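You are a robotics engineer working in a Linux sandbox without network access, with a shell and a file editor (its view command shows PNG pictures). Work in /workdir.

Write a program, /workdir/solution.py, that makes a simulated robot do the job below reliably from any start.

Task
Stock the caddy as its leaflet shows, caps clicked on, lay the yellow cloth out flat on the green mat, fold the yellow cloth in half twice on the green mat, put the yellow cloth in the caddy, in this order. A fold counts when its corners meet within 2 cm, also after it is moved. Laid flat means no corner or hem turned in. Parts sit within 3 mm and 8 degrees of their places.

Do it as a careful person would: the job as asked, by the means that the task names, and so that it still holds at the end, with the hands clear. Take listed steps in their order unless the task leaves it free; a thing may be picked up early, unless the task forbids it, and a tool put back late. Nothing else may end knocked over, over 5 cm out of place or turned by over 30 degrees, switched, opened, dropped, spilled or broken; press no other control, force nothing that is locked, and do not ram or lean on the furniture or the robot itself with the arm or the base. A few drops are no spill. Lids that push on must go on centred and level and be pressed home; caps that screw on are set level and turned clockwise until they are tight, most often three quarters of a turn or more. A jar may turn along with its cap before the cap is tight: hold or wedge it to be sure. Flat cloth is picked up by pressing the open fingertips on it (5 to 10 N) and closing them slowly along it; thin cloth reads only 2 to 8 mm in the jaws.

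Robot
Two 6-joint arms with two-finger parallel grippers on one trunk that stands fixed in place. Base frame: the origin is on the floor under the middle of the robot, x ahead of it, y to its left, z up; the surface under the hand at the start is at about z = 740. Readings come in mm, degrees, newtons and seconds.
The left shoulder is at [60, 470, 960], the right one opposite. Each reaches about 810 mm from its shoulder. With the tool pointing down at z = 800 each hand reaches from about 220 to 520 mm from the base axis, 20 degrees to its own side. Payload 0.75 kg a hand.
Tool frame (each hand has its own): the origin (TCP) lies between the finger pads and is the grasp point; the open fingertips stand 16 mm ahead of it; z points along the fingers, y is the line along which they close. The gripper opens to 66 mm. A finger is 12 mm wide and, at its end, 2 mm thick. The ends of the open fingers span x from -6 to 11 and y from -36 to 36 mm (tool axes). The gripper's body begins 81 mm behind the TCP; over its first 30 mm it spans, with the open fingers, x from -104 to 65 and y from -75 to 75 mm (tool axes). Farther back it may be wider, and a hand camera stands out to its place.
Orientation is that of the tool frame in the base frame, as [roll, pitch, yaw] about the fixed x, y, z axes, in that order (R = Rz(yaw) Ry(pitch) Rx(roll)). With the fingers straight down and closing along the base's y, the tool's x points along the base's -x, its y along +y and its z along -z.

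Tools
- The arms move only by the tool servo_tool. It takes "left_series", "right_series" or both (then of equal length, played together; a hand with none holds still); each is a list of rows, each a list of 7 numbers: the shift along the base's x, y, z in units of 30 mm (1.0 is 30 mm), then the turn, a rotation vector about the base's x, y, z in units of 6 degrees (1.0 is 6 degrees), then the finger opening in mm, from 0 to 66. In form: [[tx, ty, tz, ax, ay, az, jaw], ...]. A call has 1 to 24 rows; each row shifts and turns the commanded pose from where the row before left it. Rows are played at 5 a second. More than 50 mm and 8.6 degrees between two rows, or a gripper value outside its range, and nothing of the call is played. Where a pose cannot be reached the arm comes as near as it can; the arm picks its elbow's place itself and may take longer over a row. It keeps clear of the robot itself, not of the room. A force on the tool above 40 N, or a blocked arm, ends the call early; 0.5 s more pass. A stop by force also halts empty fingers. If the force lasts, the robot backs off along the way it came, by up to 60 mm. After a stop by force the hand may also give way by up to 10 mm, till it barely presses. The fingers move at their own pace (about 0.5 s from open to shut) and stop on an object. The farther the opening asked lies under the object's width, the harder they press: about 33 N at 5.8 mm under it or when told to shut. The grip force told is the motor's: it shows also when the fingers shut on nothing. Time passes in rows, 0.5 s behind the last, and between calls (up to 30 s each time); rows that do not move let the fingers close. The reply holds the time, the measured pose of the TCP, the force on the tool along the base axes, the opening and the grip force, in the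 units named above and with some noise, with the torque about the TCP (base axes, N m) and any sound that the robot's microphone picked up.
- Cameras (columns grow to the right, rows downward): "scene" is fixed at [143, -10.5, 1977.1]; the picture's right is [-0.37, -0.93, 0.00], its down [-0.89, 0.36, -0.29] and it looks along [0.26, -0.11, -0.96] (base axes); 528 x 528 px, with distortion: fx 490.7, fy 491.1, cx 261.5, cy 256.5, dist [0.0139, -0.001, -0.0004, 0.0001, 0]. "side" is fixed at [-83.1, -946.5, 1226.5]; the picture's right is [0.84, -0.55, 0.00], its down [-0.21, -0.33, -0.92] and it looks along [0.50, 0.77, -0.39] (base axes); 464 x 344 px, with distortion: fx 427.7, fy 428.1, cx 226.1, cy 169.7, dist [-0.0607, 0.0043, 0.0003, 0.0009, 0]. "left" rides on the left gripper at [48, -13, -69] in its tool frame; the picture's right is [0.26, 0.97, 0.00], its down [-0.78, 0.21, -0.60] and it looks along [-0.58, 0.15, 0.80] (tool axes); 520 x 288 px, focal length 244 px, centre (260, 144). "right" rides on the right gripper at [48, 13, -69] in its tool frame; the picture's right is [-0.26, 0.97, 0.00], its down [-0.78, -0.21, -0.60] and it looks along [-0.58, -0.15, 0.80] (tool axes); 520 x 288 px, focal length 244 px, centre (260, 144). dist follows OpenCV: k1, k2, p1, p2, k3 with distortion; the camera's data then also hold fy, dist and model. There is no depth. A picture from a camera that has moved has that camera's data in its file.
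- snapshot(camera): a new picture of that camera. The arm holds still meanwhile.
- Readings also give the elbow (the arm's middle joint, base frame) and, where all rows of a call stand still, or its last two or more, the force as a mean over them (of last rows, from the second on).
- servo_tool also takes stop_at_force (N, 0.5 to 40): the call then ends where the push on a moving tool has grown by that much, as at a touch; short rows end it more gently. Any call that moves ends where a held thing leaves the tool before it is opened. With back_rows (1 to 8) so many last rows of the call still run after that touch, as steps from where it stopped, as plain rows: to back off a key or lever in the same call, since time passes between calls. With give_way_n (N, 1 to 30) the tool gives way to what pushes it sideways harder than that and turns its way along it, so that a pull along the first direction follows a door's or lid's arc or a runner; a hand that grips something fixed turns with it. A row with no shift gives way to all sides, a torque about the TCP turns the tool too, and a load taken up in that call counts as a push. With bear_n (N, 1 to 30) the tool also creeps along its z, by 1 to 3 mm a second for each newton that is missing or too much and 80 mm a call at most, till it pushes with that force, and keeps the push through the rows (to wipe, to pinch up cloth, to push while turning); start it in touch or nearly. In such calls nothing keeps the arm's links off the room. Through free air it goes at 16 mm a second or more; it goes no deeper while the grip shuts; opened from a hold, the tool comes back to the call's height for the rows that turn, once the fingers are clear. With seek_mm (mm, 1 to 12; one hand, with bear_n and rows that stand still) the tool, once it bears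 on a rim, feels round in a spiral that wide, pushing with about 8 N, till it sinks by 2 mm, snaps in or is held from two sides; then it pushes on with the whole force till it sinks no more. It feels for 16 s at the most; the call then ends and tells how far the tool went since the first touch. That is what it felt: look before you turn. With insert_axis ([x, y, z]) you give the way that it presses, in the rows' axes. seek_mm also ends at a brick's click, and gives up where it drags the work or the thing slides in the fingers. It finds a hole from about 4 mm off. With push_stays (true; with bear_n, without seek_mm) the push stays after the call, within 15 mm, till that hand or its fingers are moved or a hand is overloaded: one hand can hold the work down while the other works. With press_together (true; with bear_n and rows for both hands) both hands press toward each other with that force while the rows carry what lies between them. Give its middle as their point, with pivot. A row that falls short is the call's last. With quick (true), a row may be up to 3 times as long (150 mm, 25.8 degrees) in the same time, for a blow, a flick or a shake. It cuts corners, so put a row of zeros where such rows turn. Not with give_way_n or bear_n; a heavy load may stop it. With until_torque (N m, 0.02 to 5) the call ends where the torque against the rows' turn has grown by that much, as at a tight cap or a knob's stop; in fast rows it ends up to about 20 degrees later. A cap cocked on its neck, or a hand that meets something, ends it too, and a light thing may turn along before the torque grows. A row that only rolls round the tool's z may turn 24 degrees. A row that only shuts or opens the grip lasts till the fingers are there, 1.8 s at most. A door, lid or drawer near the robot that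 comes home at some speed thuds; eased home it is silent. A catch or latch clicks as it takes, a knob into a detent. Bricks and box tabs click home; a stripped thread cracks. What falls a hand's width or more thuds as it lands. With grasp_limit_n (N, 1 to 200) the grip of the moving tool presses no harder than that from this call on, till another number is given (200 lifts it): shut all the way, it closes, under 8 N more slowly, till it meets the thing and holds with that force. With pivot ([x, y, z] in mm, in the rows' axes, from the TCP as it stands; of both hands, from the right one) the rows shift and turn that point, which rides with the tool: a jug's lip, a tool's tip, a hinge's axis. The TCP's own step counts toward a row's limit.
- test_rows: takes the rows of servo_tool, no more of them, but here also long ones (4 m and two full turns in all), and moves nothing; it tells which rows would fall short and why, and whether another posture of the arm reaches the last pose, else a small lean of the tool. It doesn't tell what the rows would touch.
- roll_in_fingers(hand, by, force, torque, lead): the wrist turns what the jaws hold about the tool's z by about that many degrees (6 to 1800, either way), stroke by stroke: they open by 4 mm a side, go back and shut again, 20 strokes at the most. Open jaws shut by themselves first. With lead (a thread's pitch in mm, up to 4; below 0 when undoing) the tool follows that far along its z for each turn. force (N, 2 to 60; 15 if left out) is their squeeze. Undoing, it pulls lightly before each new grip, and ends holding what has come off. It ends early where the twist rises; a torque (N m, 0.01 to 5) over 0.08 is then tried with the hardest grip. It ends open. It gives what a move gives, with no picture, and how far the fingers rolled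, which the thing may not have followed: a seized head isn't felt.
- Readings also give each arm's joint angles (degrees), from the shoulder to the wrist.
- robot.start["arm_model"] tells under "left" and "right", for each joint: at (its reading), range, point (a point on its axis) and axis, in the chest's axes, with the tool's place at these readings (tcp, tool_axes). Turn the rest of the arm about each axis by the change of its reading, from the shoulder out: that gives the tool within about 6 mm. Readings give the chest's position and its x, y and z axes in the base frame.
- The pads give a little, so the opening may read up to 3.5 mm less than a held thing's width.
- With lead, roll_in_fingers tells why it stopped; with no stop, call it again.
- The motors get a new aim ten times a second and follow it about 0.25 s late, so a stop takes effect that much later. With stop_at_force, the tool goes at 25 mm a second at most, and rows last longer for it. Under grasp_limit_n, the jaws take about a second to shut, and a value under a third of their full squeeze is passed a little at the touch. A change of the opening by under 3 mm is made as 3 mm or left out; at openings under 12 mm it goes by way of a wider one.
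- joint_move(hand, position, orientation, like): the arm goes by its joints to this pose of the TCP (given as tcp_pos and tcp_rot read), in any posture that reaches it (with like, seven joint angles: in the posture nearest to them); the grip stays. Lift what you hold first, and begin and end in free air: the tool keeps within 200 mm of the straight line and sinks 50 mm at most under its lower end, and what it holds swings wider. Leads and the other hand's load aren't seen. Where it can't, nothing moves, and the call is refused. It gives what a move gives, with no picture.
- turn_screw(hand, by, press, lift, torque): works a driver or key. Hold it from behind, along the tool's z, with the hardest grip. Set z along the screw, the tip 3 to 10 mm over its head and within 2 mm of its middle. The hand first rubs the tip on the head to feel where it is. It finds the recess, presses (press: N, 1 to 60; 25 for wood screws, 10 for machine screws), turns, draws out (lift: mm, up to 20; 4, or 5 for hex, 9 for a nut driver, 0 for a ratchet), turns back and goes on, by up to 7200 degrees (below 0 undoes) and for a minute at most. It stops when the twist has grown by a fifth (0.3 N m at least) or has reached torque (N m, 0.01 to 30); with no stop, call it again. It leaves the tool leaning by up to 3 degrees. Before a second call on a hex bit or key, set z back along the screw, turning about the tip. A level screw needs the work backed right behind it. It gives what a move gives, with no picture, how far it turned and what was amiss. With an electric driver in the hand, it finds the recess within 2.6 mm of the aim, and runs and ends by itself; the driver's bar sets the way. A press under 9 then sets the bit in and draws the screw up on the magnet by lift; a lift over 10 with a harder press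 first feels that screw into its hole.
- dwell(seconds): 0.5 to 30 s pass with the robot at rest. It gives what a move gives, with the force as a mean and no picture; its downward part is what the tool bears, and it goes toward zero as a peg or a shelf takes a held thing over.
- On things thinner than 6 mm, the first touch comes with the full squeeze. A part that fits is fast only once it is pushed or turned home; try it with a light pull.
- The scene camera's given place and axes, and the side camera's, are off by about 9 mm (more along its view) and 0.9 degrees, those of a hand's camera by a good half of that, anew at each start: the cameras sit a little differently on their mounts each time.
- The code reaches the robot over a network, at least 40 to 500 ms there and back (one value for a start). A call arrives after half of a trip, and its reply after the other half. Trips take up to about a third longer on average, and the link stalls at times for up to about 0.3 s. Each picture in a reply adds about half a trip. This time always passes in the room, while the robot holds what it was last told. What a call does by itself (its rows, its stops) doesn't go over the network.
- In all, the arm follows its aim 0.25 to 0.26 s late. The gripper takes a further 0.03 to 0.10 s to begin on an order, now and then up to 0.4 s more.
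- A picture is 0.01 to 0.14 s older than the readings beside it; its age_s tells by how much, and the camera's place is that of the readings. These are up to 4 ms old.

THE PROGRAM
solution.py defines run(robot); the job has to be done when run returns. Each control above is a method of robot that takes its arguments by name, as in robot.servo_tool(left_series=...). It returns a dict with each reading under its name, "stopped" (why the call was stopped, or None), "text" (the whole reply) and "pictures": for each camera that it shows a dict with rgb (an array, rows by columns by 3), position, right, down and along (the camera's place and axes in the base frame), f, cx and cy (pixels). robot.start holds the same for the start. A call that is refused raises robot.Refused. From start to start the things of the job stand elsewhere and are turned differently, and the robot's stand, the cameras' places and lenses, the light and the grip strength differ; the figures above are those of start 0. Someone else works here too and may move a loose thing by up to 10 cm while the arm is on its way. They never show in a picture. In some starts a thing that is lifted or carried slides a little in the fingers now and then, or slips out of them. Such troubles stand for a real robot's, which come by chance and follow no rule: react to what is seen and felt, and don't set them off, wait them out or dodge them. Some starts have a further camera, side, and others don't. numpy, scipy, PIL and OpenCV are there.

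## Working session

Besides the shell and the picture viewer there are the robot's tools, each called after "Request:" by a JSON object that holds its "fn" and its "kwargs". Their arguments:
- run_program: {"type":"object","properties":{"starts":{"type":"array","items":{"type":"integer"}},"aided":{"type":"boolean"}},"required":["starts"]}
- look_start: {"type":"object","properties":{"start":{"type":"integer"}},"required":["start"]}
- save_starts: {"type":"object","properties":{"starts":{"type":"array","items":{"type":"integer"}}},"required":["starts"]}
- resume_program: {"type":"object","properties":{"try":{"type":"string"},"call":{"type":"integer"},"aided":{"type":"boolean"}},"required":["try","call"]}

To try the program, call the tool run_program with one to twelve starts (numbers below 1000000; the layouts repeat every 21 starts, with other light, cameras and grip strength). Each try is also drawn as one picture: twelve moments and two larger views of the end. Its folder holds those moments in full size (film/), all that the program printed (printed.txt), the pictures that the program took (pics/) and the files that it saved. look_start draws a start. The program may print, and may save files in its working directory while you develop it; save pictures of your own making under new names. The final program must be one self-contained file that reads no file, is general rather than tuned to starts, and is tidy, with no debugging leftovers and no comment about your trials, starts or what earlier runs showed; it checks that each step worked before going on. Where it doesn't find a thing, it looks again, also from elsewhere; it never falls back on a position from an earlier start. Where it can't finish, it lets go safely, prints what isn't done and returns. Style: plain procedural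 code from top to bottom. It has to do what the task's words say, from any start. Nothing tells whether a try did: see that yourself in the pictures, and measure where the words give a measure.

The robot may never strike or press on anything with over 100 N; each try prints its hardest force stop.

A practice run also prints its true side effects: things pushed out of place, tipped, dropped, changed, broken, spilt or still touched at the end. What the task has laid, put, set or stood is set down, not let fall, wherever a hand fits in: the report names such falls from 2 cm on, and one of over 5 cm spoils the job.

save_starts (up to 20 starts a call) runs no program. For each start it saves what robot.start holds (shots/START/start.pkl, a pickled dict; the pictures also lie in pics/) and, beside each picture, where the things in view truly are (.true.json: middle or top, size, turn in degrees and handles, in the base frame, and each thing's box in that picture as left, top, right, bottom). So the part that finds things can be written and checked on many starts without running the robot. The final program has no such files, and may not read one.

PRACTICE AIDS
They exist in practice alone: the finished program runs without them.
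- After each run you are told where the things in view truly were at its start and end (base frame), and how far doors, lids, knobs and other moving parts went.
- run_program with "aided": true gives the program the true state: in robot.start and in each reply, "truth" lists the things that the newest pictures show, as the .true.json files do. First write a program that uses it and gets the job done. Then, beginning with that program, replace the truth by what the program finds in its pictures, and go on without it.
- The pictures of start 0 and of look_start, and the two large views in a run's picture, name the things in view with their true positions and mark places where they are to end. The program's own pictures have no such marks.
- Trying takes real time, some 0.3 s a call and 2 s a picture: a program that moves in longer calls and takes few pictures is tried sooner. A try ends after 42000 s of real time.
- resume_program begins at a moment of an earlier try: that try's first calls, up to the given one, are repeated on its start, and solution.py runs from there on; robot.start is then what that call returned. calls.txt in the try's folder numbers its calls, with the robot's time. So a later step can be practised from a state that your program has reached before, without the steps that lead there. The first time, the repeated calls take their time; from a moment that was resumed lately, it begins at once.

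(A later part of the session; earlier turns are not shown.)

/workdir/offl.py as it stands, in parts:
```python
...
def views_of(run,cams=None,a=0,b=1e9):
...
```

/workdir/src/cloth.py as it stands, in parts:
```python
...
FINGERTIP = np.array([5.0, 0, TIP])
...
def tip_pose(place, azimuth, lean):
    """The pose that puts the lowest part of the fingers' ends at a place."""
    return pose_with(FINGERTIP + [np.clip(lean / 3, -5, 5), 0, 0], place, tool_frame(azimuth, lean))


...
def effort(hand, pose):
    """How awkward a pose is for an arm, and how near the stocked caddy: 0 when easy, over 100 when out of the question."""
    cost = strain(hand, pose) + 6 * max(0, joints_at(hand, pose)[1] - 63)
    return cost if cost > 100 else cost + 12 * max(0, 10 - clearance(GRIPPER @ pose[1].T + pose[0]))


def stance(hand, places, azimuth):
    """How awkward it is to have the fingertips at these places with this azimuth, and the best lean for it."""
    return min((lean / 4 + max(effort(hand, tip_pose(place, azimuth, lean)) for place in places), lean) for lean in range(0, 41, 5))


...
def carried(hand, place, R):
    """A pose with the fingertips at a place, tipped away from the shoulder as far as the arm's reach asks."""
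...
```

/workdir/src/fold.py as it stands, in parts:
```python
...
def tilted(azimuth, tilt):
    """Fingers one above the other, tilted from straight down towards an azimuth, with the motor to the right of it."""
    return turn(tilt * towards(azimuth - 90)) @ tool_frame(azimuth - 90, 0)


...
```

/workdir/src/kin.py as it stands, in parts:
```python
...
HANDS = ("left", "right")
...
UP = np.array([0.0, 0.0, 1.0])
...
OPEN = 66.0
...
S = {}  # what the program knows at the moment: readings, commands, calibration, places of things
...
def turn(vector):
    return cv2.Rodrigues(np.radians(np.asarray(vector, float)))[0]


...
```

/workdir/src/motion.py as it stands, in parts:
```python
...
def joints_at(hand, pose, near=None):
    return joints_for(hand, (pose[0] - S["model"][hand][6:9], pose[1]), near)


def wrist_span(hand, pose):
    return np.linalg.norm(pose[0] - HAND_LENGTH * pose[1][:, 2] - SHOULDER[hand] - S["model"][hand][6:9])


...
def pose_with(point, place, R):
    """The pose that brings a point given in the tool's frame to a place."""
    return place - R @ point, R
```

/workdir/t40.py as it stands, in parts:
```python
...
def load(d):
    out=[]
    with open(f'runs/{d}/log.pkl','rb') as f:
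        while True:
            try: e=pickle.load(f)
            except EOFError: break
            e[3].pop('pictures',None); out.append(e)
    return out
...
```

```bash
cd /workdir && cat offl.py | head -40; cat > t41.py <<'E'
from offl import *
import offl;offl.QUIET=True
V,K=views_of('runs/032_start41',['scene'],430,433)
for h in HANDS: S['model'][h]=np.zeros(15)
along=np.array([0,1.,0]);across=np.array([1.,0,0])
for x,cy in ((346,110),(365,110),(410,110),(346,130),(410,130),(410,150)):
  S['caddy']=np.array([x+150,-260,0.]);S['front']=x-100;S['leaflet']=S['caddy'][0]+158
  end=np.array([x,cy-150,740.]);far=end+298*along
  place=end+18*along+6*across
  print(x,cy,stance('left',[place],0))
  for lean in (0,10,20,30):
    p,R=tip_pose(place,0,lean); R=turn(4.5*across)@R
    q=joints_at('left',(p,R)); 
    start=end+36*along+5*across;goal=far-40*along+6*across
    out=[]
    for T in (30,40,50):
        arc=[carried("left", start + share * (goal - start) + height * UP, turn(-min(T,tilt) * across) @ R) for share, height, tilt in ((0.08, 40, 10), (0.28, 72, 25), (0.4,77,33),(0.5, 80, 40), (.6,74,45),(0.72, 66, 50), (0.9, 38, 50), (1, 20, 50))]
        out.append([int(joints_at('left',a)[4]) for a in arc])
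    print('  ',lean,'q1',int(q[1]),'span',int(wrist_span('left',(p,R))),*out)
E
python3 t41.py
```

```text
# offline helpers: load the source modules without a robot
from dev import *
import os
def dbg(*a):
    if not QUIET: print(*a)
QUIET=False
for m in ('kin','cam','motion','calib','survey','parts','stock','cloth','fold','main'):
    if os.path.exists(f'/workdir/src/{m}.py'): exec(open(f'/workdir/src/{m}.py').read())
class FakeRobot:
    Refused=RuntimeError
    def __init__(s,start): s.start=start
    def snapshot(s,camera): return {'pictures':{camera:s.pic}}
def view_of(p):
    S['reading']=p['read'];S['robot'].pic=p
    v=look(p['cam']);v['n']=p['n'];v['truth']=p.get('truth');return v
def fresh(run):
    L=load(run);begin(FakeRobot(L[0][3]));return L
def dots(im,px,c=(255,0,255),r=1):
    for u in np.reshape(px,(-1,2)):
        if abs(u).max()<2000: cv2.circle(im,(int(u[0]*16),int(u[1]*16)),int(r*16),c,-1,cv2.LINE_AA,4)
    return im
def views_of(run,cams=None,a=0,b=1e9):
    L=fresh(run);st=[]
    with open(run+'/state.pkl','rb') as f:
        while True:
            try: st.append(pickle.load(f))
            except EOFError: break
    rb=S['robot'];S.update(st[-1][1][0]);S['robot']=rb
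    return [view_of(p) for p in pics(run,cams) if a<=p['n']<=b and p['read'] is not None],st[-1][1][1]
346 110 (np.float64(2.5), 10)
   0 q1 65 span 588 [59, 40, 36, 35, 34, 33, 30, 29] [59, 40, 34, 32, 33, 33, 33, 34] [59, 40, 34, 32, 34, 39, 41, 42]
   10 q1 60 span 571 [50, 29, 22, 22, 20, 19, 16, 16] [50, 29, 20, 19, 19, 21, -24, -26] [50, 29, 20, 19, -23, -31, -36, -38]
   20 q1 57 span 555 [44, 21, 11, 10, 7, 4, -6, -10] [44, 21, 7, -7, -9, -13, -21, -25] [44, 21, 7, -7, -17, -28, -36, -40]
   30 q1 55 span 541 [42, 20, 13, 12, -10, -10, -16, -21] [42, 20, -11, -13, -15, -18, -28, -34] [42, 20, -11, -13, -21, -33, -42, -48]
365 110 (np.float64(3.75), 15)
   0 q1 70 span 598 [61, 42, 38, 37, 36, 35, 32, 31] [61, 42, 36, 34, 35, 35, 35, 35] [61, 42, 36, 34, 36, 40, 42, 43]
   10 q1 62 span 580 [52, 30, 24, 24, 22, 21, 18, 17] [52, 30, 22, 20, 21, 22, 24, -26] [52, 30, 22, 20, 24, -31, -36, -38]
   20 q1 58 span 563 [45, 21, 13, 11, 9, 6, -6, -10] [45, 21, 9, -8, -10, -13, -20, -24] [45, 21, 9, -8, -17, -27, -35, -39]
   30 q1 56 span 548 [42, 20, 12, 10, -9, -8, -14, -19] [42, 20, 9, -11, -13, -17, -26, -32] [42, 20, 9, -11, -20, -31, -40, -46]
410 110 (np.float64(7.117620745296193), 25)
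   0 q1 79 span 622 [68, 48, 43, 43, 41, 40, 37, 35] [68, 48, 41, 39, 39, 39, 39, 38] [68, 48, 41, 39, 40, 43, 44, 45]
   10 q1 74 span 603 [56, 35, 29, 29, 27, 26, 23, 22] [56, 35, 27, 25, 25, 26, 27, 28] [56, 35, 27, 25, 27, 33, -36, -38]
   20 q1 65 span 584 [47, 24, 16, 15, 13, 11, 9, -10] [47, 24, 13, 11, 12, -15, -19, -22] [47, 24, 13, 11, -17, -27, -33, -36]
   30 q1 61 span 567 [42, 19, 10, 8, 5, -4, -9, -14] [42, 19, 6, -7, -10, -14, -22, -27] [42, 19, 6, -7, -17, -28, -36, -40]
346 130 (np.float64(0.0), 0)
   0 q1 59 span 571 [56, 39, 35, 35, 34, 33, 31, 29] [56, 39, 33, 33, 34, 34, 34, 35] [56, 39, 33, 33, 35, 40, 42, 43]
   10 q1 55 span 553 [47, 27, 22, 21, 20, 19, 17, 17] [47, 27, 19, 20, 21, 22, -25, -27] [47, 27, 19, 20, -25, -33, -37, -40]
   20 q1 53 span 537 [41, 18, 10, 8, 6, 4, -8, -12] [41, 18, 6, -9, -11, -15, -23, -27] [41, 18, 6, -9, -19, -30, -38, -42]
   30 q1 51 span 523 [39, 19, 12, -10, -10, -10, -17, -23] [39, 19, -10, -14, -16, -20, -30, -36] [39, 19, -10, -14, -23, -35, -44, -50]
410 130 (np.float64(4.919661871564841), 15)
   0 q1 79 span 606 [64, 46, 42, 42, 41, 40, 37, 36] [64, 46, 41, 40, 40, 40, 40, 39] [64, 46, 41, 40, 41, 44, 46, 46]
   10 q1 65 span 586 [53, 33, 28, 28, 27, 26, 23, 22] [53, 33, 26, 26, 26, 27, 28, 29] [53, 33, 26, 26, 29, 35, -38, -39]
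   20 q1 59 span 567 [44, 22, 15, 14, 12, 11, 10, -12] [44, 22, 12, 12, 14, -16, -21, -24] [44, 22, 12, 12, -19, -29, -34, -37]
   30 q1 57 span 550 [39, 17, 8, 6, 4, -4, -11, -16] [39, 17, 5, -9, -12, -15, -24, -29] [39, 17, 5, -9, -19, -30, -37, -42]
410 150 (np.float64(2.5), 10)
   0 q1 66 span 590 [61, 45, 42, 42, 41, 40, 38, 36] [61, 45, 41, 40, 41, 41, 41, 41] [61, 45, 41, 40, 42, 46, 47, 48]
   10 q1 59 span 570 [50, 32, 28, 28, 27, 26, 24, 23] [50, 32, 26, 27, 27, 28, 30, 31] [50, 32, 26, 27, 30, 36, 39, 41]
   20 q1 55 span 550 [41, 20, 14, 13, 12, 11, 11, -13] [41, 20, 11, 14, -16, -18, -23, -26] [41, 20, 11, 14, -21, -30, -36, -39]
   30 q1 53 span 532 [36, 15, 6, 4, -3, -4, -12, -17] [36, 15, -3, -10, -14, -17, -25, -30] [36, 15, -3, -10, -21, -32, -39, -43]
```

```bash
cd /workdir && sed -n 1,44p src/survey.py; grep -n "def strain" -A14 src/*.py; cat > t41.py <<'E'
from offl import *
import offl;offl.QUIET=True
along=np.array([0,1.,0]);across=np.array([1.,0,0])
lower = FINGERTIP + [0, -OPEN / 2, 0]
for s in (0,1,2,3,5,7,9,10,11,13,14,19):
  st=None
  with open(f'runs/038_start{s}/state.pkl','rb') as f:
    while True:
        try: st=pickle.load(f)
        except EOFError: break
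  S.update(st[1][0])
  x=S['front']+105
  out=[]
  for cy in (110,125,140,155,170):
    end=np.array([x,cy-150,740.]);place=end+18*along+6*across
    ok=[l for l in range(0,41,5) if effort('left',tip_pose(place,0,l))<20]
    edge=np.array([x,cy-3,740.])
    e=min((round(effort("right", pose_with(lower, edge + 30 * along, tilted(90 + by, t)))+t-48-by/3),by,t) for by in (0,-8,-16,-24) for t in (48,56))
    out.append((ok[0] if ok else None,e))
  print(s,S['caddy'][:2].round(),round(S['front']),*out)
E
python3 t41.py
```

```text
# ---------------------------------------------------------------- looking round

PARKED = {"left": (np.array([375.0, 430, 1010]), tool_frame(-15, 0)),
          "right": (np.array([375.0, -480, 1010]), tool_frame(0, 0))}
# Views of the caddy: azimuth from the line from the shoulder, lean, distance, and the point looked at (caddy's x).
CALIBRATION_VIEWS = {"right": [(-20, 0, 440, 0), (-55, 0, 400, 0), (-25, 15, 300, 80), (10, 20, 320, 70),
                               (30, 0, 360, 20), (-5, -20, 380, 0)],
                     "left": [(0, 8, 450, 0), (-30, 15, 420, 0), (-8, 28, 390, 20), (9, 12, 420, 40)]}


def radial(hand, point):
    return heading(point[:2] - SHOULDER[hand][:2])


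def viewpoint(hand, target, azimuth, lean, distance, lowest=905.0):
    """A reachable pose from which the hand's camera has `target` between the fingers."""
    camera = camera_in_tool(hand)
    for _ in range(30):
        pose = pose_with(camera["t"] + distance * camera["R"][:, 2], target, tool_frame(azimuth, lean))
        if pose[0][2] < lowest:
            distance += 12
        elif np.linalg.norm(pose[0] - HAND_LENGTH * pose[1][:, 2] - SHOULDER[hand]) > 575:
            lean, distance = lean + 2, distance + 4
        elif pose[0][0] < 270 or not reachable(hand, pose):
            lean -= 3
        else:
            break
    return pose


def look_from(hand, pose):
    swing({hand: pose}, OPEN)
    return look(hand)


def calibrate(hand, free_caddy):
    views = []
    for azimuth, lean, distance, x in CALIBRATION_VIEWS[hand]:
        target = from_caddy(np.array([x, 0.0, 10.0]))
        views.append(look_from(hand, viewpoint(hand, target, radial(hand, target) + azimuth, lean, distance)))
        if free_caddy and len(views) == 1:
            S["caddy"] = search_caddy(views[0])[0]
    return calibrate_from(hand, views, free_caddy)
src/stock.py:51:def strain(hand, pose):
src/stock.py-52-    """How awkward a pose is for an arm: 0 when easy, over 100 when out of the question."""
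src/stock.py-53-    q, span = joints_at(hand, pose), wrist_span(hand, pose)
src/stock.py-54-    return (200 * (not within_limits(hand, q) or span > 594) + max(0, span - 560) / 4 + max(0, 30 - abs(q[4]))
src/stock.py-55-            + max(0, abs(q[3]) - 40) / 4 + max(0, abs(q[5]) - 110) / 4)
src/stock.py-56-
src/stock.py-57-
src/stock.py-58-def would_reach(hand, poses):
src/stock.py-59-    last, rows = tool_pose(hand), []
src/stock.py-60-    for pose in poses:
src/stock.py-61-        rows.append([*((pose[0] - last[0]) / 30).tolist(), *(turn_vector(pose[1] @ last[1].T) / 6).tolist(), OPEN])
src/stock.py-62-        last = pose
src/stock.py-63-    return not any("fall short" in key for key in call("test_rows", **{hand + "_series": rows}))
src/stock.py-64-
src/stock.py-65-
0 [ 493. -310.] 246 (0, (4, 0, 48)) (0, (11, -8, 48)) (0, (21, -16, 48)) (0, (44, -24, 48)) (0, (64, -24, 56))
1 [ 487. -254.] 241 (0, (5, 0, 48)) (0, (5, 0, 48)) (0, (18, -8, 48)) (0, (39, -24, 48)) (0, (58, -16, 56))
2 [ 497. -209.] 254 (0, (3, 0, 48)) (0, (11, -8, 48)) (0, (25, -16, 48)) (0, (47, -24, 56)) (0, (267, -16, 56))
3 [ 550. -253.] 305 (15, (23, -24, 48)) (10, (44, -24, 48)) (5, (62, -24, 56)) (0, (285, -24, 56)) (0, (316, -24, 56))
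5 [ 511. -275.] 267 (0, (7, 0, 48)) (0, (17, -16, 48)) (0, (35, -24, 48)) (0, (55, -24, 56)) (0, (277, -24, 56))
7 [ 501. -265.] 258 (0, (4, 0, 48)) (0, (10, -8, 48)) (0, (28, -24, 48)) (0, (49, -24, 56)) (0, (269, -16, 56))
9 [ 499. -258.] 255 (5, (4, 0, 48)) (0, (11, -8, 48)) (0, (27, -16, 48)) (0, (49, -24, 56)) (0, (269, -16, 56))
10 [ 492. -243.] 243 (5, (5, 0, 48)) (0, (9, 0, 48)) (0, (21, -16, 48)) (0, (43, -24, 48)) (0, (64, -24, 56))
11 [ 496. -163.] 253 (None, (3, 0, 48)) (0, (11, -8, 48)) (0, (26, -24, 48)) (0, (48, -24, 56)) (0, (267, -16, 56))
13 [ 495. -261.] 251 (0, (3, 0, 48)) (0, (11, -8, 48)) (0, (23, -16, 48)) (0, (46, -24, 48)) (0, (66, -24, 56))
14 [ 497. -258.] 250 (0, (3, 0, 48)) (0, (11, -8, 48)) (0, (24, -24, 48)) (0, (46, -24, 56)) (0, (265, -16, 56))
19 [ 498. -311.] 256 (0, (4, 0, 48)) (0, (11, -8, 48)) (0, (27, -16, 48)) (0, (49, -24, 56)) (0, (269, -16, 56))
```

```bash
cd /workdir; for s in 0 2 5 7 13 14; do echo "== $s"; grep -A40 "FOLD1" runs/038_start$s/dbg.txt | tail -32 | grep -E "FOLD|pinch|over|open|hang|laid|END|scoop|STOP|area" | cut -c1-200; done
```

```text
== 0
[220 363s] FOLD1 [[420, 250, 741], [422, 251, 742], [418, -40, 752], [417, -42, 746]] 0.5 754.0 [65.5, 65.5] 
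[220 363s]   area 0 flaw 5.0 [145. 298. 145. 301.] [[277.0, -41.0], [422.0, -41.0], [426.0, 256.0], [281.0, 260.0]]
[229 379s] pinch [('left', array([355.7,  -6.4, 742.9]), 3.1)]
[229 379s] pinched [[420, 250, 741], [422, 251, 742], [398, -35, 746], [394, -33, 744]] 0.46 772.0 [3.1, 65.5] 
[237 386s] over [[420, 250, 741], [422, 252, 743], [409, 256, 743], [409, 241, 749]] 0.25 802.0 [3.1, 65.5] 
[238 388s] open [[420, 250, 741], [422, 251, 743], [409, 256, 743], [411, 240, 750]] 0.25 777.0 [41.3, 65.5] 
[245 397s] FOLD2 [[420, 250, 741], [422, 252, 743], [412, 256, 743], [415, 240, 748]] 0.26 764.0 [66.0, 65.5] 
[245 397s]   area 0 flaw 7.0 [152. 154. 145. 146.] [[273.0, 113.0], [424.0, 105.0], [423.0, 259.0], [278.0, 259.0]]
[245 397s]   scoop 0 48 7.236494450547582 519.4221350409823 181.30070930932362
[253 411s] STOP stopped in row 5 (right hand): the force on the tool passed its limit at 40 N (the readings are from after the stop); the commanded pose is now the measured one []
[254 412s]   scooped [10.9 16.6  2.7]
[257 418s] pinch [('right', array([348.5, 152.1, 759.2]), 3.4)]
[261 423s] hang [[527, -83, 741], [529, -82, 742], [526, -78, 743], [525, -97, 750]] 0.18 854.0 [66.0, 3.4] 
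[264 427s] laid [[547, -267, 745], [550, -268, 746], [544, -263, 747], [544, -284, 752]] 0.23 807.0 [66.0, 3.4] 
[272 437s] FOLD2 [[547, -267, 745], [550, -268, 746], [543, -262, 747], [543, -283, 754]] 0.25 772.0 [66.0, 66.0] 
[272 437s]   area 0 flaw 9.4 [154. 153. 142. 158.] [[394.0, -410.0], [548.0, -413.0], [546.0, -260.0], [404.0, -253.0]]
[275 441s] END [[547, -267, 745], [550, -268, 746], [543, -262, 747], [543, -283, 754]] 0.25 772.0 [66.0, 66.0] 
== 2
[154 268s] FOLD1 [[431, 261, 743], [428, 256, 741], [434, -37, 741], [430, -23, 742]] 0.51 755.0 [66.0, 65.7] 
[154 268s]   area 0 flaw 5.0 [147. 300. 149. 299.] [[288.0, -42.0], [435.0, -39.0], [434.0, 261.0], [285.0, 257.0]]
[163 285s] pinch [('left', array([369.1,  -4.8, 742.2]), 4.7)]
[163 285s] pinched [[431, 261, 743], [428, 256, 741], [417, -34, 741], [414, -23, 743]] 0.49 764.0 [4.7, 65.7] 
[171 291s] over [[431, 261, 743], [428, 256, 741], [418, 203, 766], [417, 211, 766]] 0.27 780.0 [4.3, 65.7] 
[172 293s] open [[431, 261, 743], [428, 256, 741], [423, 201, 766], [421, 214, 762]] 0.27 776.0 [40.6, 65.7] 
[179 303s] FOLD2 [[431, 261, 743], [428, 256, 741], [422, 246, 767], [420, 244, 759]] 0.27 767.0 [65.7, 65.7] 
[179 303s]   area 0 flaw 5.6 [151. 152. 150. 154.] [[285.0, 103.0], [435.0, 109.0], [430.0, 261.0], [280.0, 257.0]]
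[179 303s]   scoop 0 48 4.280932182876612 527.5039487800956 80.48420552608582
[188 318s]   scooped [11.4 19.5  0.5]
[191 331s] pinch [('right', array([345.3, 159. , 754.6]), 5.6)]
[195 334s] hang [[550, -7, 741], [545, -2, 741], [547, -7, 757], [542, -11, 755]] 0.14 841.0 [65.7, 5.9] 
[198 339s] laid [[565, -188, 747], [561, -181, 745], [554, -196, 767], [551, -200, 762]] 0.2 804.0 [65.7, 5.6] 
[206 349s] FOLD2 [[565, -188, 747], [561, -181, 745], [553, -197, 769], [551, -200, 763]] 0.24 787.0 [65.7, 66.0] 
[206 349s]   area 0 flaw 14.1 [163. 140. 150. 140.] [[396.0, -302.0], [558.0, -315.0], [562.0, -176.0], [413.0, -163.0]]
[209 353s] END [[565, -188, 747], [561, -181, 745], [553, -197, 769], [551, -200, 763]] 0.24 787.0 [65.7, 66.0] 
== 5
[182 340s] FOLD1 [[442, 255, 745], [438, -38, 742], [424, -46, 751], [443, 244, 744]] 0.52 752.0 [65.5, 65.8] 
[182 340s]   area 0 flaw 9.9 [147. 305. 150. 299.] [[287.0, -43.0], [434.0, -50.0], [441.0, 255.0], [292.0, 256.0]]
[191 357s] pinch [('left', array([363.9, -12.7, 741. ]), 2.8)]
[191 357s] pinched [[441, 254, 745], [418, -38, 743], [395, -38, 753], [443, 238, 744]] 0.48 785.0 [2.8, 65.8] 
[199 364s] over [[441, 254, 745], [428, 230, 758], [420, 227, 778], [444, 239, 744]] 0.26 778.0 [2.8, 65.8] 
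[200 367s] open [[441, 254, 745], [431, 230, 753], [416, 254, 761], [444, 239, 744]] 0.26 777.0 [41.4, 65.8] 
[207 377s] FOLD2 [[441, 254, 746], [432, 231, 750], [417, 256, 749], [444, 239, 744]] 0.26 768.0 [66.1, 65.8] 
[207 377s]   area 0 flaw 8.0 [153. 157. 144. 146.] [[288.0, 104.0], [441.0, 98.0], [437.0, 254.0], [293.0, 250.0]]
[207 377s]   scoop 0 48 5.1383420699076545 521.8879904573869 136.00269054943394
[215 392s] STOP stopped in row 5 (right hand): the force on the tool passed its limit at 40 N (the readings are from after the stop); the commanded pose is now the measured one []
[216 393s]   scooped [11.5 15.2 -0. ]
[219 401s] pinch [('right', array([364.9, 142.6, 757.2]), 3.4)]
[223 406s] hang [[549, -17, 745], [542, -62, 749], [522, -30, 743], [555, -36, 744]] 0.21 844.0 [66.1, 3.4] 
[226 410s] laid [[568, -212, 751], [556, -257, 754], [542, -223, 750], [572, -232, 747]] 0.25 814.0 [66.1, 3.4] 
[234 426s] FOLD2 [[568, -211, 751], [556, -256, 755], [541, -223, 750], [572, -232, 748]] 0.29 766.0 [66.1, 66.1] 
[234 426s]   area 0 flaw 11.8 [148. 178. 145. 180.] [[406.0, -373.0], [553.0, -383.0], [570.0, -206.0], [426.0, -193.0]]
[237 430s] END [[568, -211, 751], [556, -256, 755], [541, -223, 750], [572, -232, 748]] 0.29 766.0 [66.1, 66.1] 
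== 7
[202 328s] FOLD1 [[432, 260, 742], [432, -32, 742], [430, -35, 741], [430, 257, 741]] 0.53 751.0 [66.0, 65.6] 
[202 328s]   area 0 flaw 4.9 [151. 292. 146. 297.] [[284.0, -42.0], [434.0, -37.0], [433.0, 255.0], [287.0, 255.0]]
[211 344s] pinch [('left', array([364.9,  -5.7, 741. ]), 5.1)]
[211 344s] pinched [[432, 260, 742], [416, -30, 759], [417, -33, 741], [430, 257, 741]] 0.5 764.0 [5.1, 65.6] 
[219 350s] over [[432, 260, 742], [414, 241, 777], [405, 186, 781], [430, 257, 741]] 0.27 787.0 [4.0, 65.6] 
[220 352s] open [[432, 260, 742], [416, 253, 749], [421, 248, 753], [430, 257, 741]] 0.27 776.0 [41.1, 65.6] 
[227 361s] FOLD2 [[432, 260, 742], [421, 253, 748], [426, 248, 749], [430, 257, 741]] 0.27 758.0 [66.0, 65.6] 
[227 361s]   area 0 flaw 5.9 [153. 142. 144. 142.] [[283.0, 108.0], [436.0, 108.0], [427.0, 250.0], [283.0, 250.0]]
[227 361s]   scoop 0 48 4.150391176226096 528.7813047777856 137.4689429797782
[236 375s]   scooped [ 7.7 21.5 -3.4]
[239 381s] pinch [('right', array([346.1, 161.1, 755.8]), 7.5)]
[243 386s] hang [[534, -20, 742], [527, -42, 746], [547, -71, 745], [532, -23, 741]] 0.21 848.0 [66.0, 6.8] 
[246 390s] laid [[549, -201, 746], [540, -224, 751], [559, -252, 748], [549, -207, 745]] 0.26 805.0 [66.0, 6.8] 
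[254 399s] FOLD2 [[548, -201, 746], [539, -223, 751], [557, -251, 750], [549, -207, 745]] 0.28 770.0 [66.0, 65.8] 
[254 399s]   area 0 flaw 6.8 [160. 170. 149. 170.] [[397.0, -367.0], [557.0, -368.0], [550.0, -199.0], [401.0, -197.0]]
[257 403s] END [[548, -201, 746], [539, -223, 751], [557, -251, 750], [549, -207, 745]] 0.28 770.0 [66.0, 65.8] 
== 13
[118 191s] FOLD1 [[425, -36, 741], [418, 259, 741], [421, 261, 742], [426, -34, 741]] 0.51 751.0 [65.5, 65.5] 
[118 191s]   area 0 flaw 6.5 [151. 296. 147. 300.] [[279.0, -45.0], [430.0, -38.0], [421.0, 258.0], [274.0, 255.0]]
[127 206s] pinch [('left', array([361. ,  -4.7, 739.8]), 6.6)]
[127 206s] pinched [[412, -31, 741], [418, 259, 741], [421, 261, 742], [411, -29, 745]] 0.49 765.0 [6.6, 65.5] 
[135 212s] over [[409, 201, 777], [418, 259, 741], [421, 261, 742], [408, 204, 779]] 0.27 780.0 [3.8, 65.5] 
[136 214s] open [[418, 219, 778], [418, 259, 741], [421, 261, 742], [419, 221, 776]] 0.27 778.0 [40.9, 65.5] 
[143 224s] FOLD2 [[418, 250, 755], [418, 259, 741], [421, 261, 742], [416, 255, 755]] 0.27 760.0 [66.1, 65.5] 
[143 224s]   area 0 flaw 5.2 [151. 151. 147. 144.] [[276.0, 105.0], [427.0, 107.0], [417.0, 258.0], [271.0, 250.0]]
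[143 224s]   scoop 0 48 4.604442585574173 523.9559936371809 132.93690345793846
[152 237s]   scooped [ 6.6 20.8 -2.9]
[155 243s] pinch [('right', array([337.7, 158.1, 755.6]), 6.6)]
[159 247s] hang [[547, -57, 749], [544, -50, 741], [546, -50, 742], [544, -52, 747]] 0.15 846.0 [66.1, 6.6] 
[162 251s] laid [[552, -241, 758], [554, -230, 745], [556, -230, 747], [551, -235, 759]] 0.22 803.0 [66.1, 6.6] 
[170 260s] FOLD2 [[552, -241, 758], [554, -230, 745], [556, -230, 747], [550, -235, 760]] 0.24 786.0 [66.1, 65.5] 
[170 260s]   area 0 flaw 9.1 [161. 137. 144. 149.] [[396.0, -363.0], [557.0, -364.0], [554.0, -227.0], [410.0, -215.0]]
[173 264s] END [[552, -241, 758], [554, -230, 745], [556, -230, 747], [550, -235, 760]] 0.24 786.0 [66.1, 65.5] 
== 14
[194 354s] FOLD1 [[425, 260, 741], [423, 250, 741], [421, -37, 746], [424, -36, 747]] 0.5 751.0 [65.5, 65.5] 
[194 354s]   area 0 flaw 4.2 [148. 298. 148. 302.] [[276.0, -41.0], [424.0, -39.0], [425.0, 258.0], [278.0, 261.0]]
[203 372s] pinch [('left', array([355.9,  -3.3, 742. ]), 5.2)]
[203 372s] pinched [[425, 260, 741], [423, 250, 741], [406, -34, 742], [408, -32, 749]] 0.47 765.0 [5.2, 65.5] 
[211 379s] over [[425, 260, 741], [423, 250, 741], [409, 203, 784], [409, 209, 788]] 0.26 790.0 [4.6, 65.5] 
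[212 382s] open [[425, 260, 741], [423, 250, 741], [415, 251, 756], [416, 256, 755]] 0.26 780.0 [40.6, 65.5] 
[219 392s] FOLD2 [[425, 260, 741], [423, 250, 741], [418, 252, 746], [419, 258, 743]] 0.26 760.0 [65.5, 65.5] 
[219 392s]   area 0 flaw 6.1 [150. 148. 148. 146.] [[276.0, 112.0], [426.0, 108.0], [422.0, 257.0], [275.0, 258.0]]
[219 392s]   scoop 0 48 5.1539029935589316 523.6690979712534 133.22435035075307
[228 408s]   scooped [ 7.3 21.  -2.1]
[231 414s] pinch [('right', array([339.4, 161.9, 755.8]), 9.3)]
[235 419s] hang [[535, -28, 742], [534, -36, 741], [534, -41, 745], [529, -32, 744]] 0.18 843.0 [65.5, 9.3] 
[238 424s] laid [[549, -211, 746], [548, -217, 745], [547, -227, 751], [543, -216, 748]] 0.24 798.0 [65.5, 9.0] 
[246 435s] FOLD2 [[548, -211, 746], [548, -216, 745], [545, -226, 751], [542, -215, 748]] 0.26 771.0 [65.5, 65.8] 
[246 435s]   area 0 flaw 45.9 [157. 175. 145. 205.] [[399.0, -410.0], [554.0, -385.0], [544.0, -210.0], [399.0, -205.0]]
[249 440s] END [[548, -211, 746], [548, -216, 745], [545, -226, 751], [542, -215, 748]] 0.26 771.0 [65.5, 65.8] 
```

```bash
cd /workdir && cat fz.py; cat kc.py | head -30
```

```text
# fz.py RUN START:from:to ... : zoomed views (all cams) centred on the true cloth, with true corners
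from offl import *
import sys,os
ims=[];lab=[];cams=os.environ.get('CAMS','left,right,side').split(',');half=float(os.environ.get('HALF',150))
for spec in sys.argv[2:]:
    st,a,b=map(int,spec.split(':'))
    V,K=views_of(f'runs/{sys.argv[1]}_start{st}',cams,a,b)
    for v in V:
        c=[t for t in v['truth'] or [] if t['name']=='yellow cloth']
        if not c: continue
        Wd=lambda p:from_caddy(np.array(p)-at(K['c0'],TABLE))
        q=Wd(c[0]['centre']);d=(q-v['t'])@v['R'][:,2];u=project(v,q);s=-1 if v['name'] in HANDS else 1
        h=half*v['f'][0]/max(d,170);k=s*125/h;M=np.array([[k,0,125-u[0]*k],[0,k,125-u[1]*k]]);im=cv2.warpAffine(v['rgb'],M,(250,250),flags=cv2.INTER_CUBIC)
        if v['name']!='side':
            for i,p in enumerate(Wd(c[0]['own_corners'])):
                e=M@[*project(v,p),1];dots(im,e,(255,0,0),2)
                if abs(e).max()<999: cv2.putText(im,str(i),(int(e[0])+3,int(e[1])-3),0,0.45,(0,0,255),1)
        ims.append(im);lab.append(f"{st} n{v['n']} {v['name'][0]}")
montage(ims,'v/a.jpg',cols=6,labels=lab)
# kc.py RUN:START:from:to:corner ... : hand-camera close-ups of one true corner
from offl import *
import sys,os
ims=[];lab=[]
for spec in sys.argv[1:]:
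    r,st,a,b,k=spec.split(':');V,K=views_of(f'runs/{r}_start{st}',['left','right'],int(a),int(b));got=[]
    for v in V:
        c=[t for t in v['truth'] or [] if t['name']=='yellow cloth']
        if not c: continue
        q=from_caddy(np.array(c[0]['own_corners'])-at(K['c0'],TABLE),K.get('caddy0'))[int(k)];d=(q-v['t'])@v['R'][:,2];u=project(v,q)
        if d<50 or not(15<u[0]<505 and 15<u[1]<273) or not v['free'][int(u[1]),int(u[0])]: continue
        s=-110/(55*v['f'][0]/d);M=np.array([[s,0,110-u[0]*s],[0,s,110-u[1]*s]]);im=cv2.warpAffine(v['rgb'],M,(220,220),flags=cv2.INTER_CUBIC);dots(im,(110,110),(255,0,0),1.5)
        got.append((d,v['n'],im,f"{st} n{v['n']} {d:.0f}"))
    got=sorted(sorted(got,key=lambda g:g[0])[:int(os.environ.get('N',7))],key=lambda g:g[1])
    ims+=[g[2] for g in got];lab+=[g[3] for g in got]
montage(ims,'v/a.jpg',cols=7,labels=lab)
```

```bash
cd /workdir && CAMS=side,right,scene HALF=120 python3 fz.py 038 7:228:247 5:208:227 14:220:239 13:144:163 && python3 -c "
import cv2;print(cv2.imread('/workdir/v/a.jpg').shape)"
```

```text
(1250, 1500, 3)
```

View /workdir/v/a.jpg

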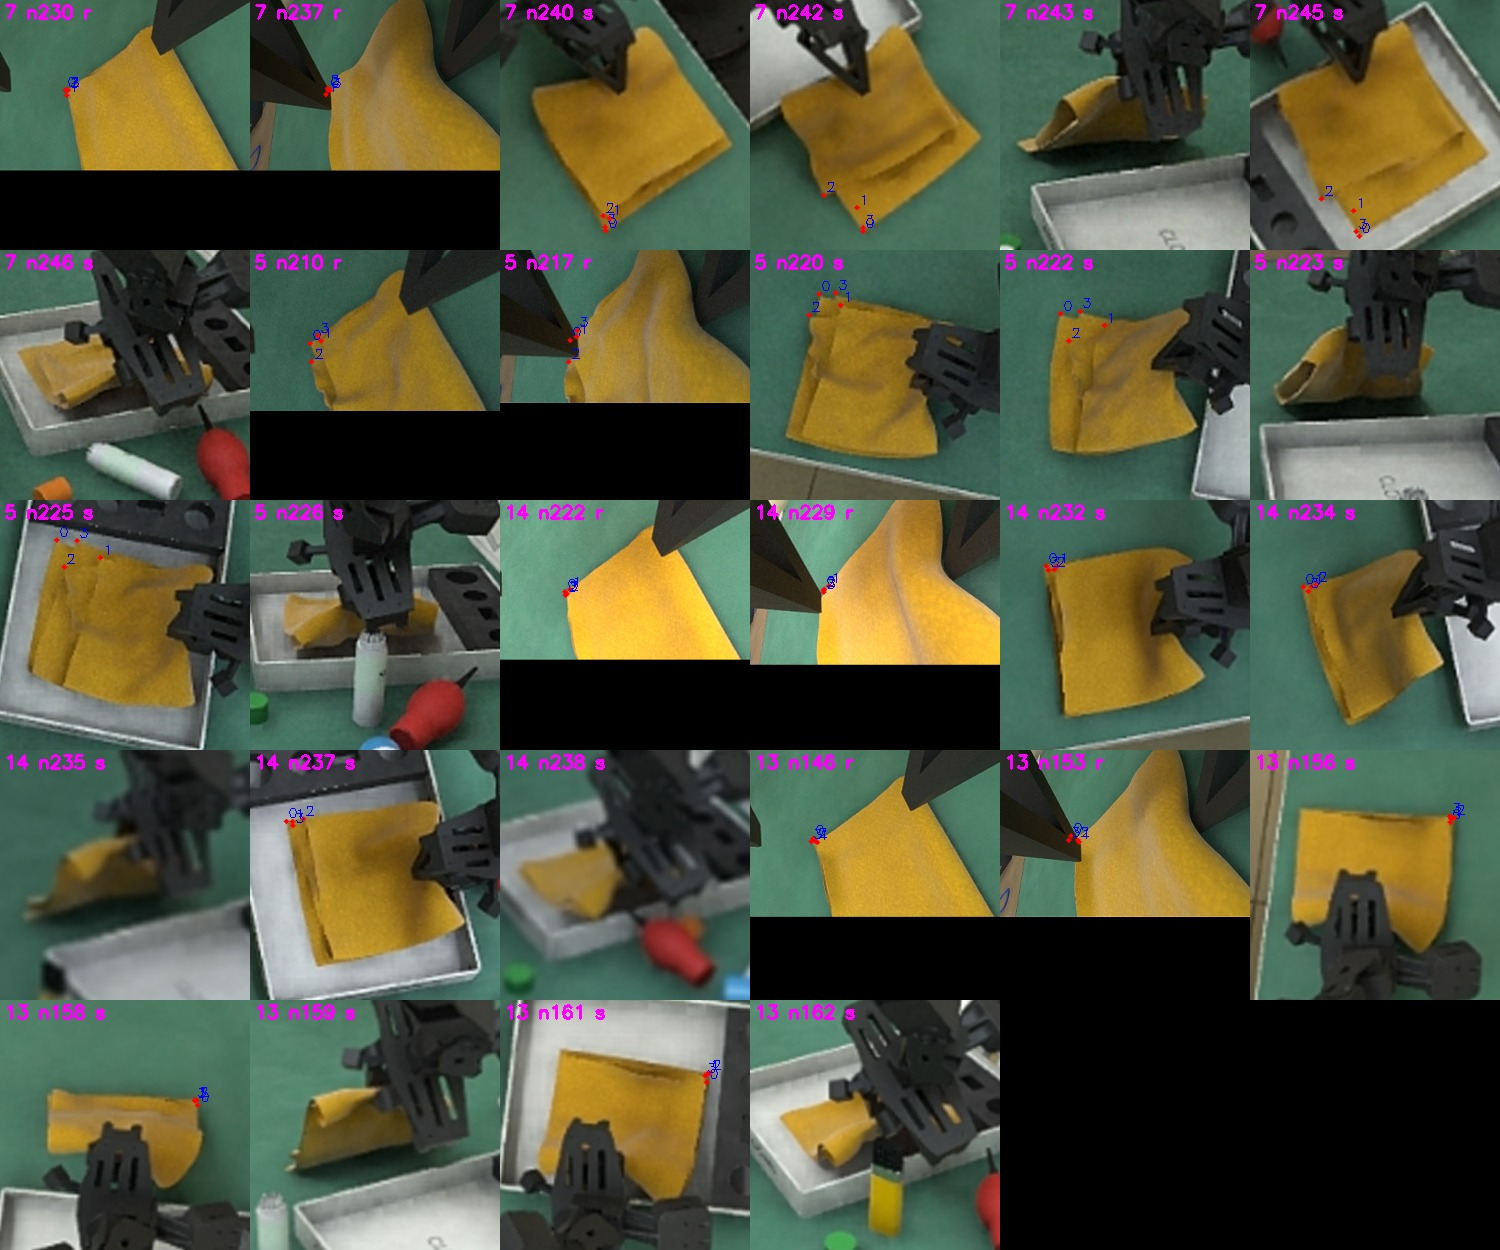

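```bash
cd /workdir
CAMS=side,left,right HALF=110 python3 fz.py 038 2:168:179 0:234:245 5:196:207 2:200:207 && sed -n 1,50p src/stock.py
```

```text
# ---------------------------------------------------------------- stocking the caddy

HOLES = {"bottle": (101.5, 69.5), "tube": (101.5, 21.7), "brush": (101.5, -20), "puffer": (101.5, -67.3)}
CLOSES = {"lid": "tube", "cap": "bottle"}
SEAT_HEIGHT = {"bottle": 4, "tube": 4, "brush": 4, "puffer": 4, "lid": 76, "cap": 90}  # of the foot, over the mat
ENTRY_HEIGHT = {"bottle": 26, "tube": 26, "brush": 26, "puffer": 26, "lid": 87, "cap": 110}
GRIP_HEIGHT = {"bottle": 60, "tube": 60, "brush": 62, "puffer": 50, "lid": 10, "cap": 12}
GRIP_FORCE = {"bottle": 25, "tube": 20, "brush": 25, "puffer": 28, "lid": 28, "cap": 28}
SQUEEZED = {"puffer": (31, 72)}  # heights between which the grip changes a part's outline
PAD = np.array([4.0, 0, 8])  # the middle of the pads, in the tool's frame
CARRY_HEIGHT = 122.0
PART_VIEWS = {"right": [((380, -430, 1020), 0, -20), ((360, -240, 1020), 20, -22), ((350, -100, 985), 50, -8)],
              "left": [((335, 90, 1010), -45, -22)]}


def seat_of(name):
    return from_caddy(np.array([*HOLES[CLOSES.get(name, name)], SEAT_HEIGHT[name]], float))


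def grip_width(name, across=0):
    if name == "brush":
        return 2 * (section(name, 50)[0] if across else BRUSH_HALF_WIDTH)
    return 2 * section(name, GRIP_HEIGHT[name])[0]


def gripper_pieces(opening):
    """Points all over each finger and each block of the gripper's body, in the tool's frame."""
    fingers = [np.array([[x, side * (opening / 2 + share * min(2 + 0.48 * d, 23)), TIP - d] for d in range(0, 85, 4)
                         for x in np.linspace(max(-0.42 * d, -29), min(10 + 0.27 * d, 27), 3 + d // 10)
                         for share in (0.1, 1)]) for side in (-1, 1)]
    blocks = [(np.linspace(-32, 22, 5), np.linspace(-76, 76, 13), (-68, -97)),
              (np.linspace(35, 66, 3), np.linspace(-5, 28, 3), (-66, -90)),
              (np.linspace(-106, -40, 5), np.linspace(-48, 48, 7), (-92, -135))]
    return fingers + [np.vstack([grid(xs, ys, z) for z in zs]) for xs, ys, zs in blocks]


def clearance(points, but=None):
    """The least distance from these points to the caddy, its leaflet and the parts."""
    local = to_caddy(points)
    gaps = [np.max(np.abs(local) - CADDY_HIGH, 1), S["leaflet"] + 0.3 * local[:, 2] - points[:, 0]]
    for name, foot in [*S["feet"].items(), *((name, seat_of(name)) for name in S["seated"])]:
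        if name not in (but, CLOSES.get(but)):
            heights, radii, _ = zip(*PROFILES[name])
            z = points[:, 2] - foot[2]
            radius = BRUSH_HALF_WIDTH if name == "brush" else np.interp(z, heights, radii)
            gaps.append(np.maximum(np.linalg.norm((points - foot)[:, :2], axis=1) - radius, z - heights[-1]))
    return np.min(gaps)
```

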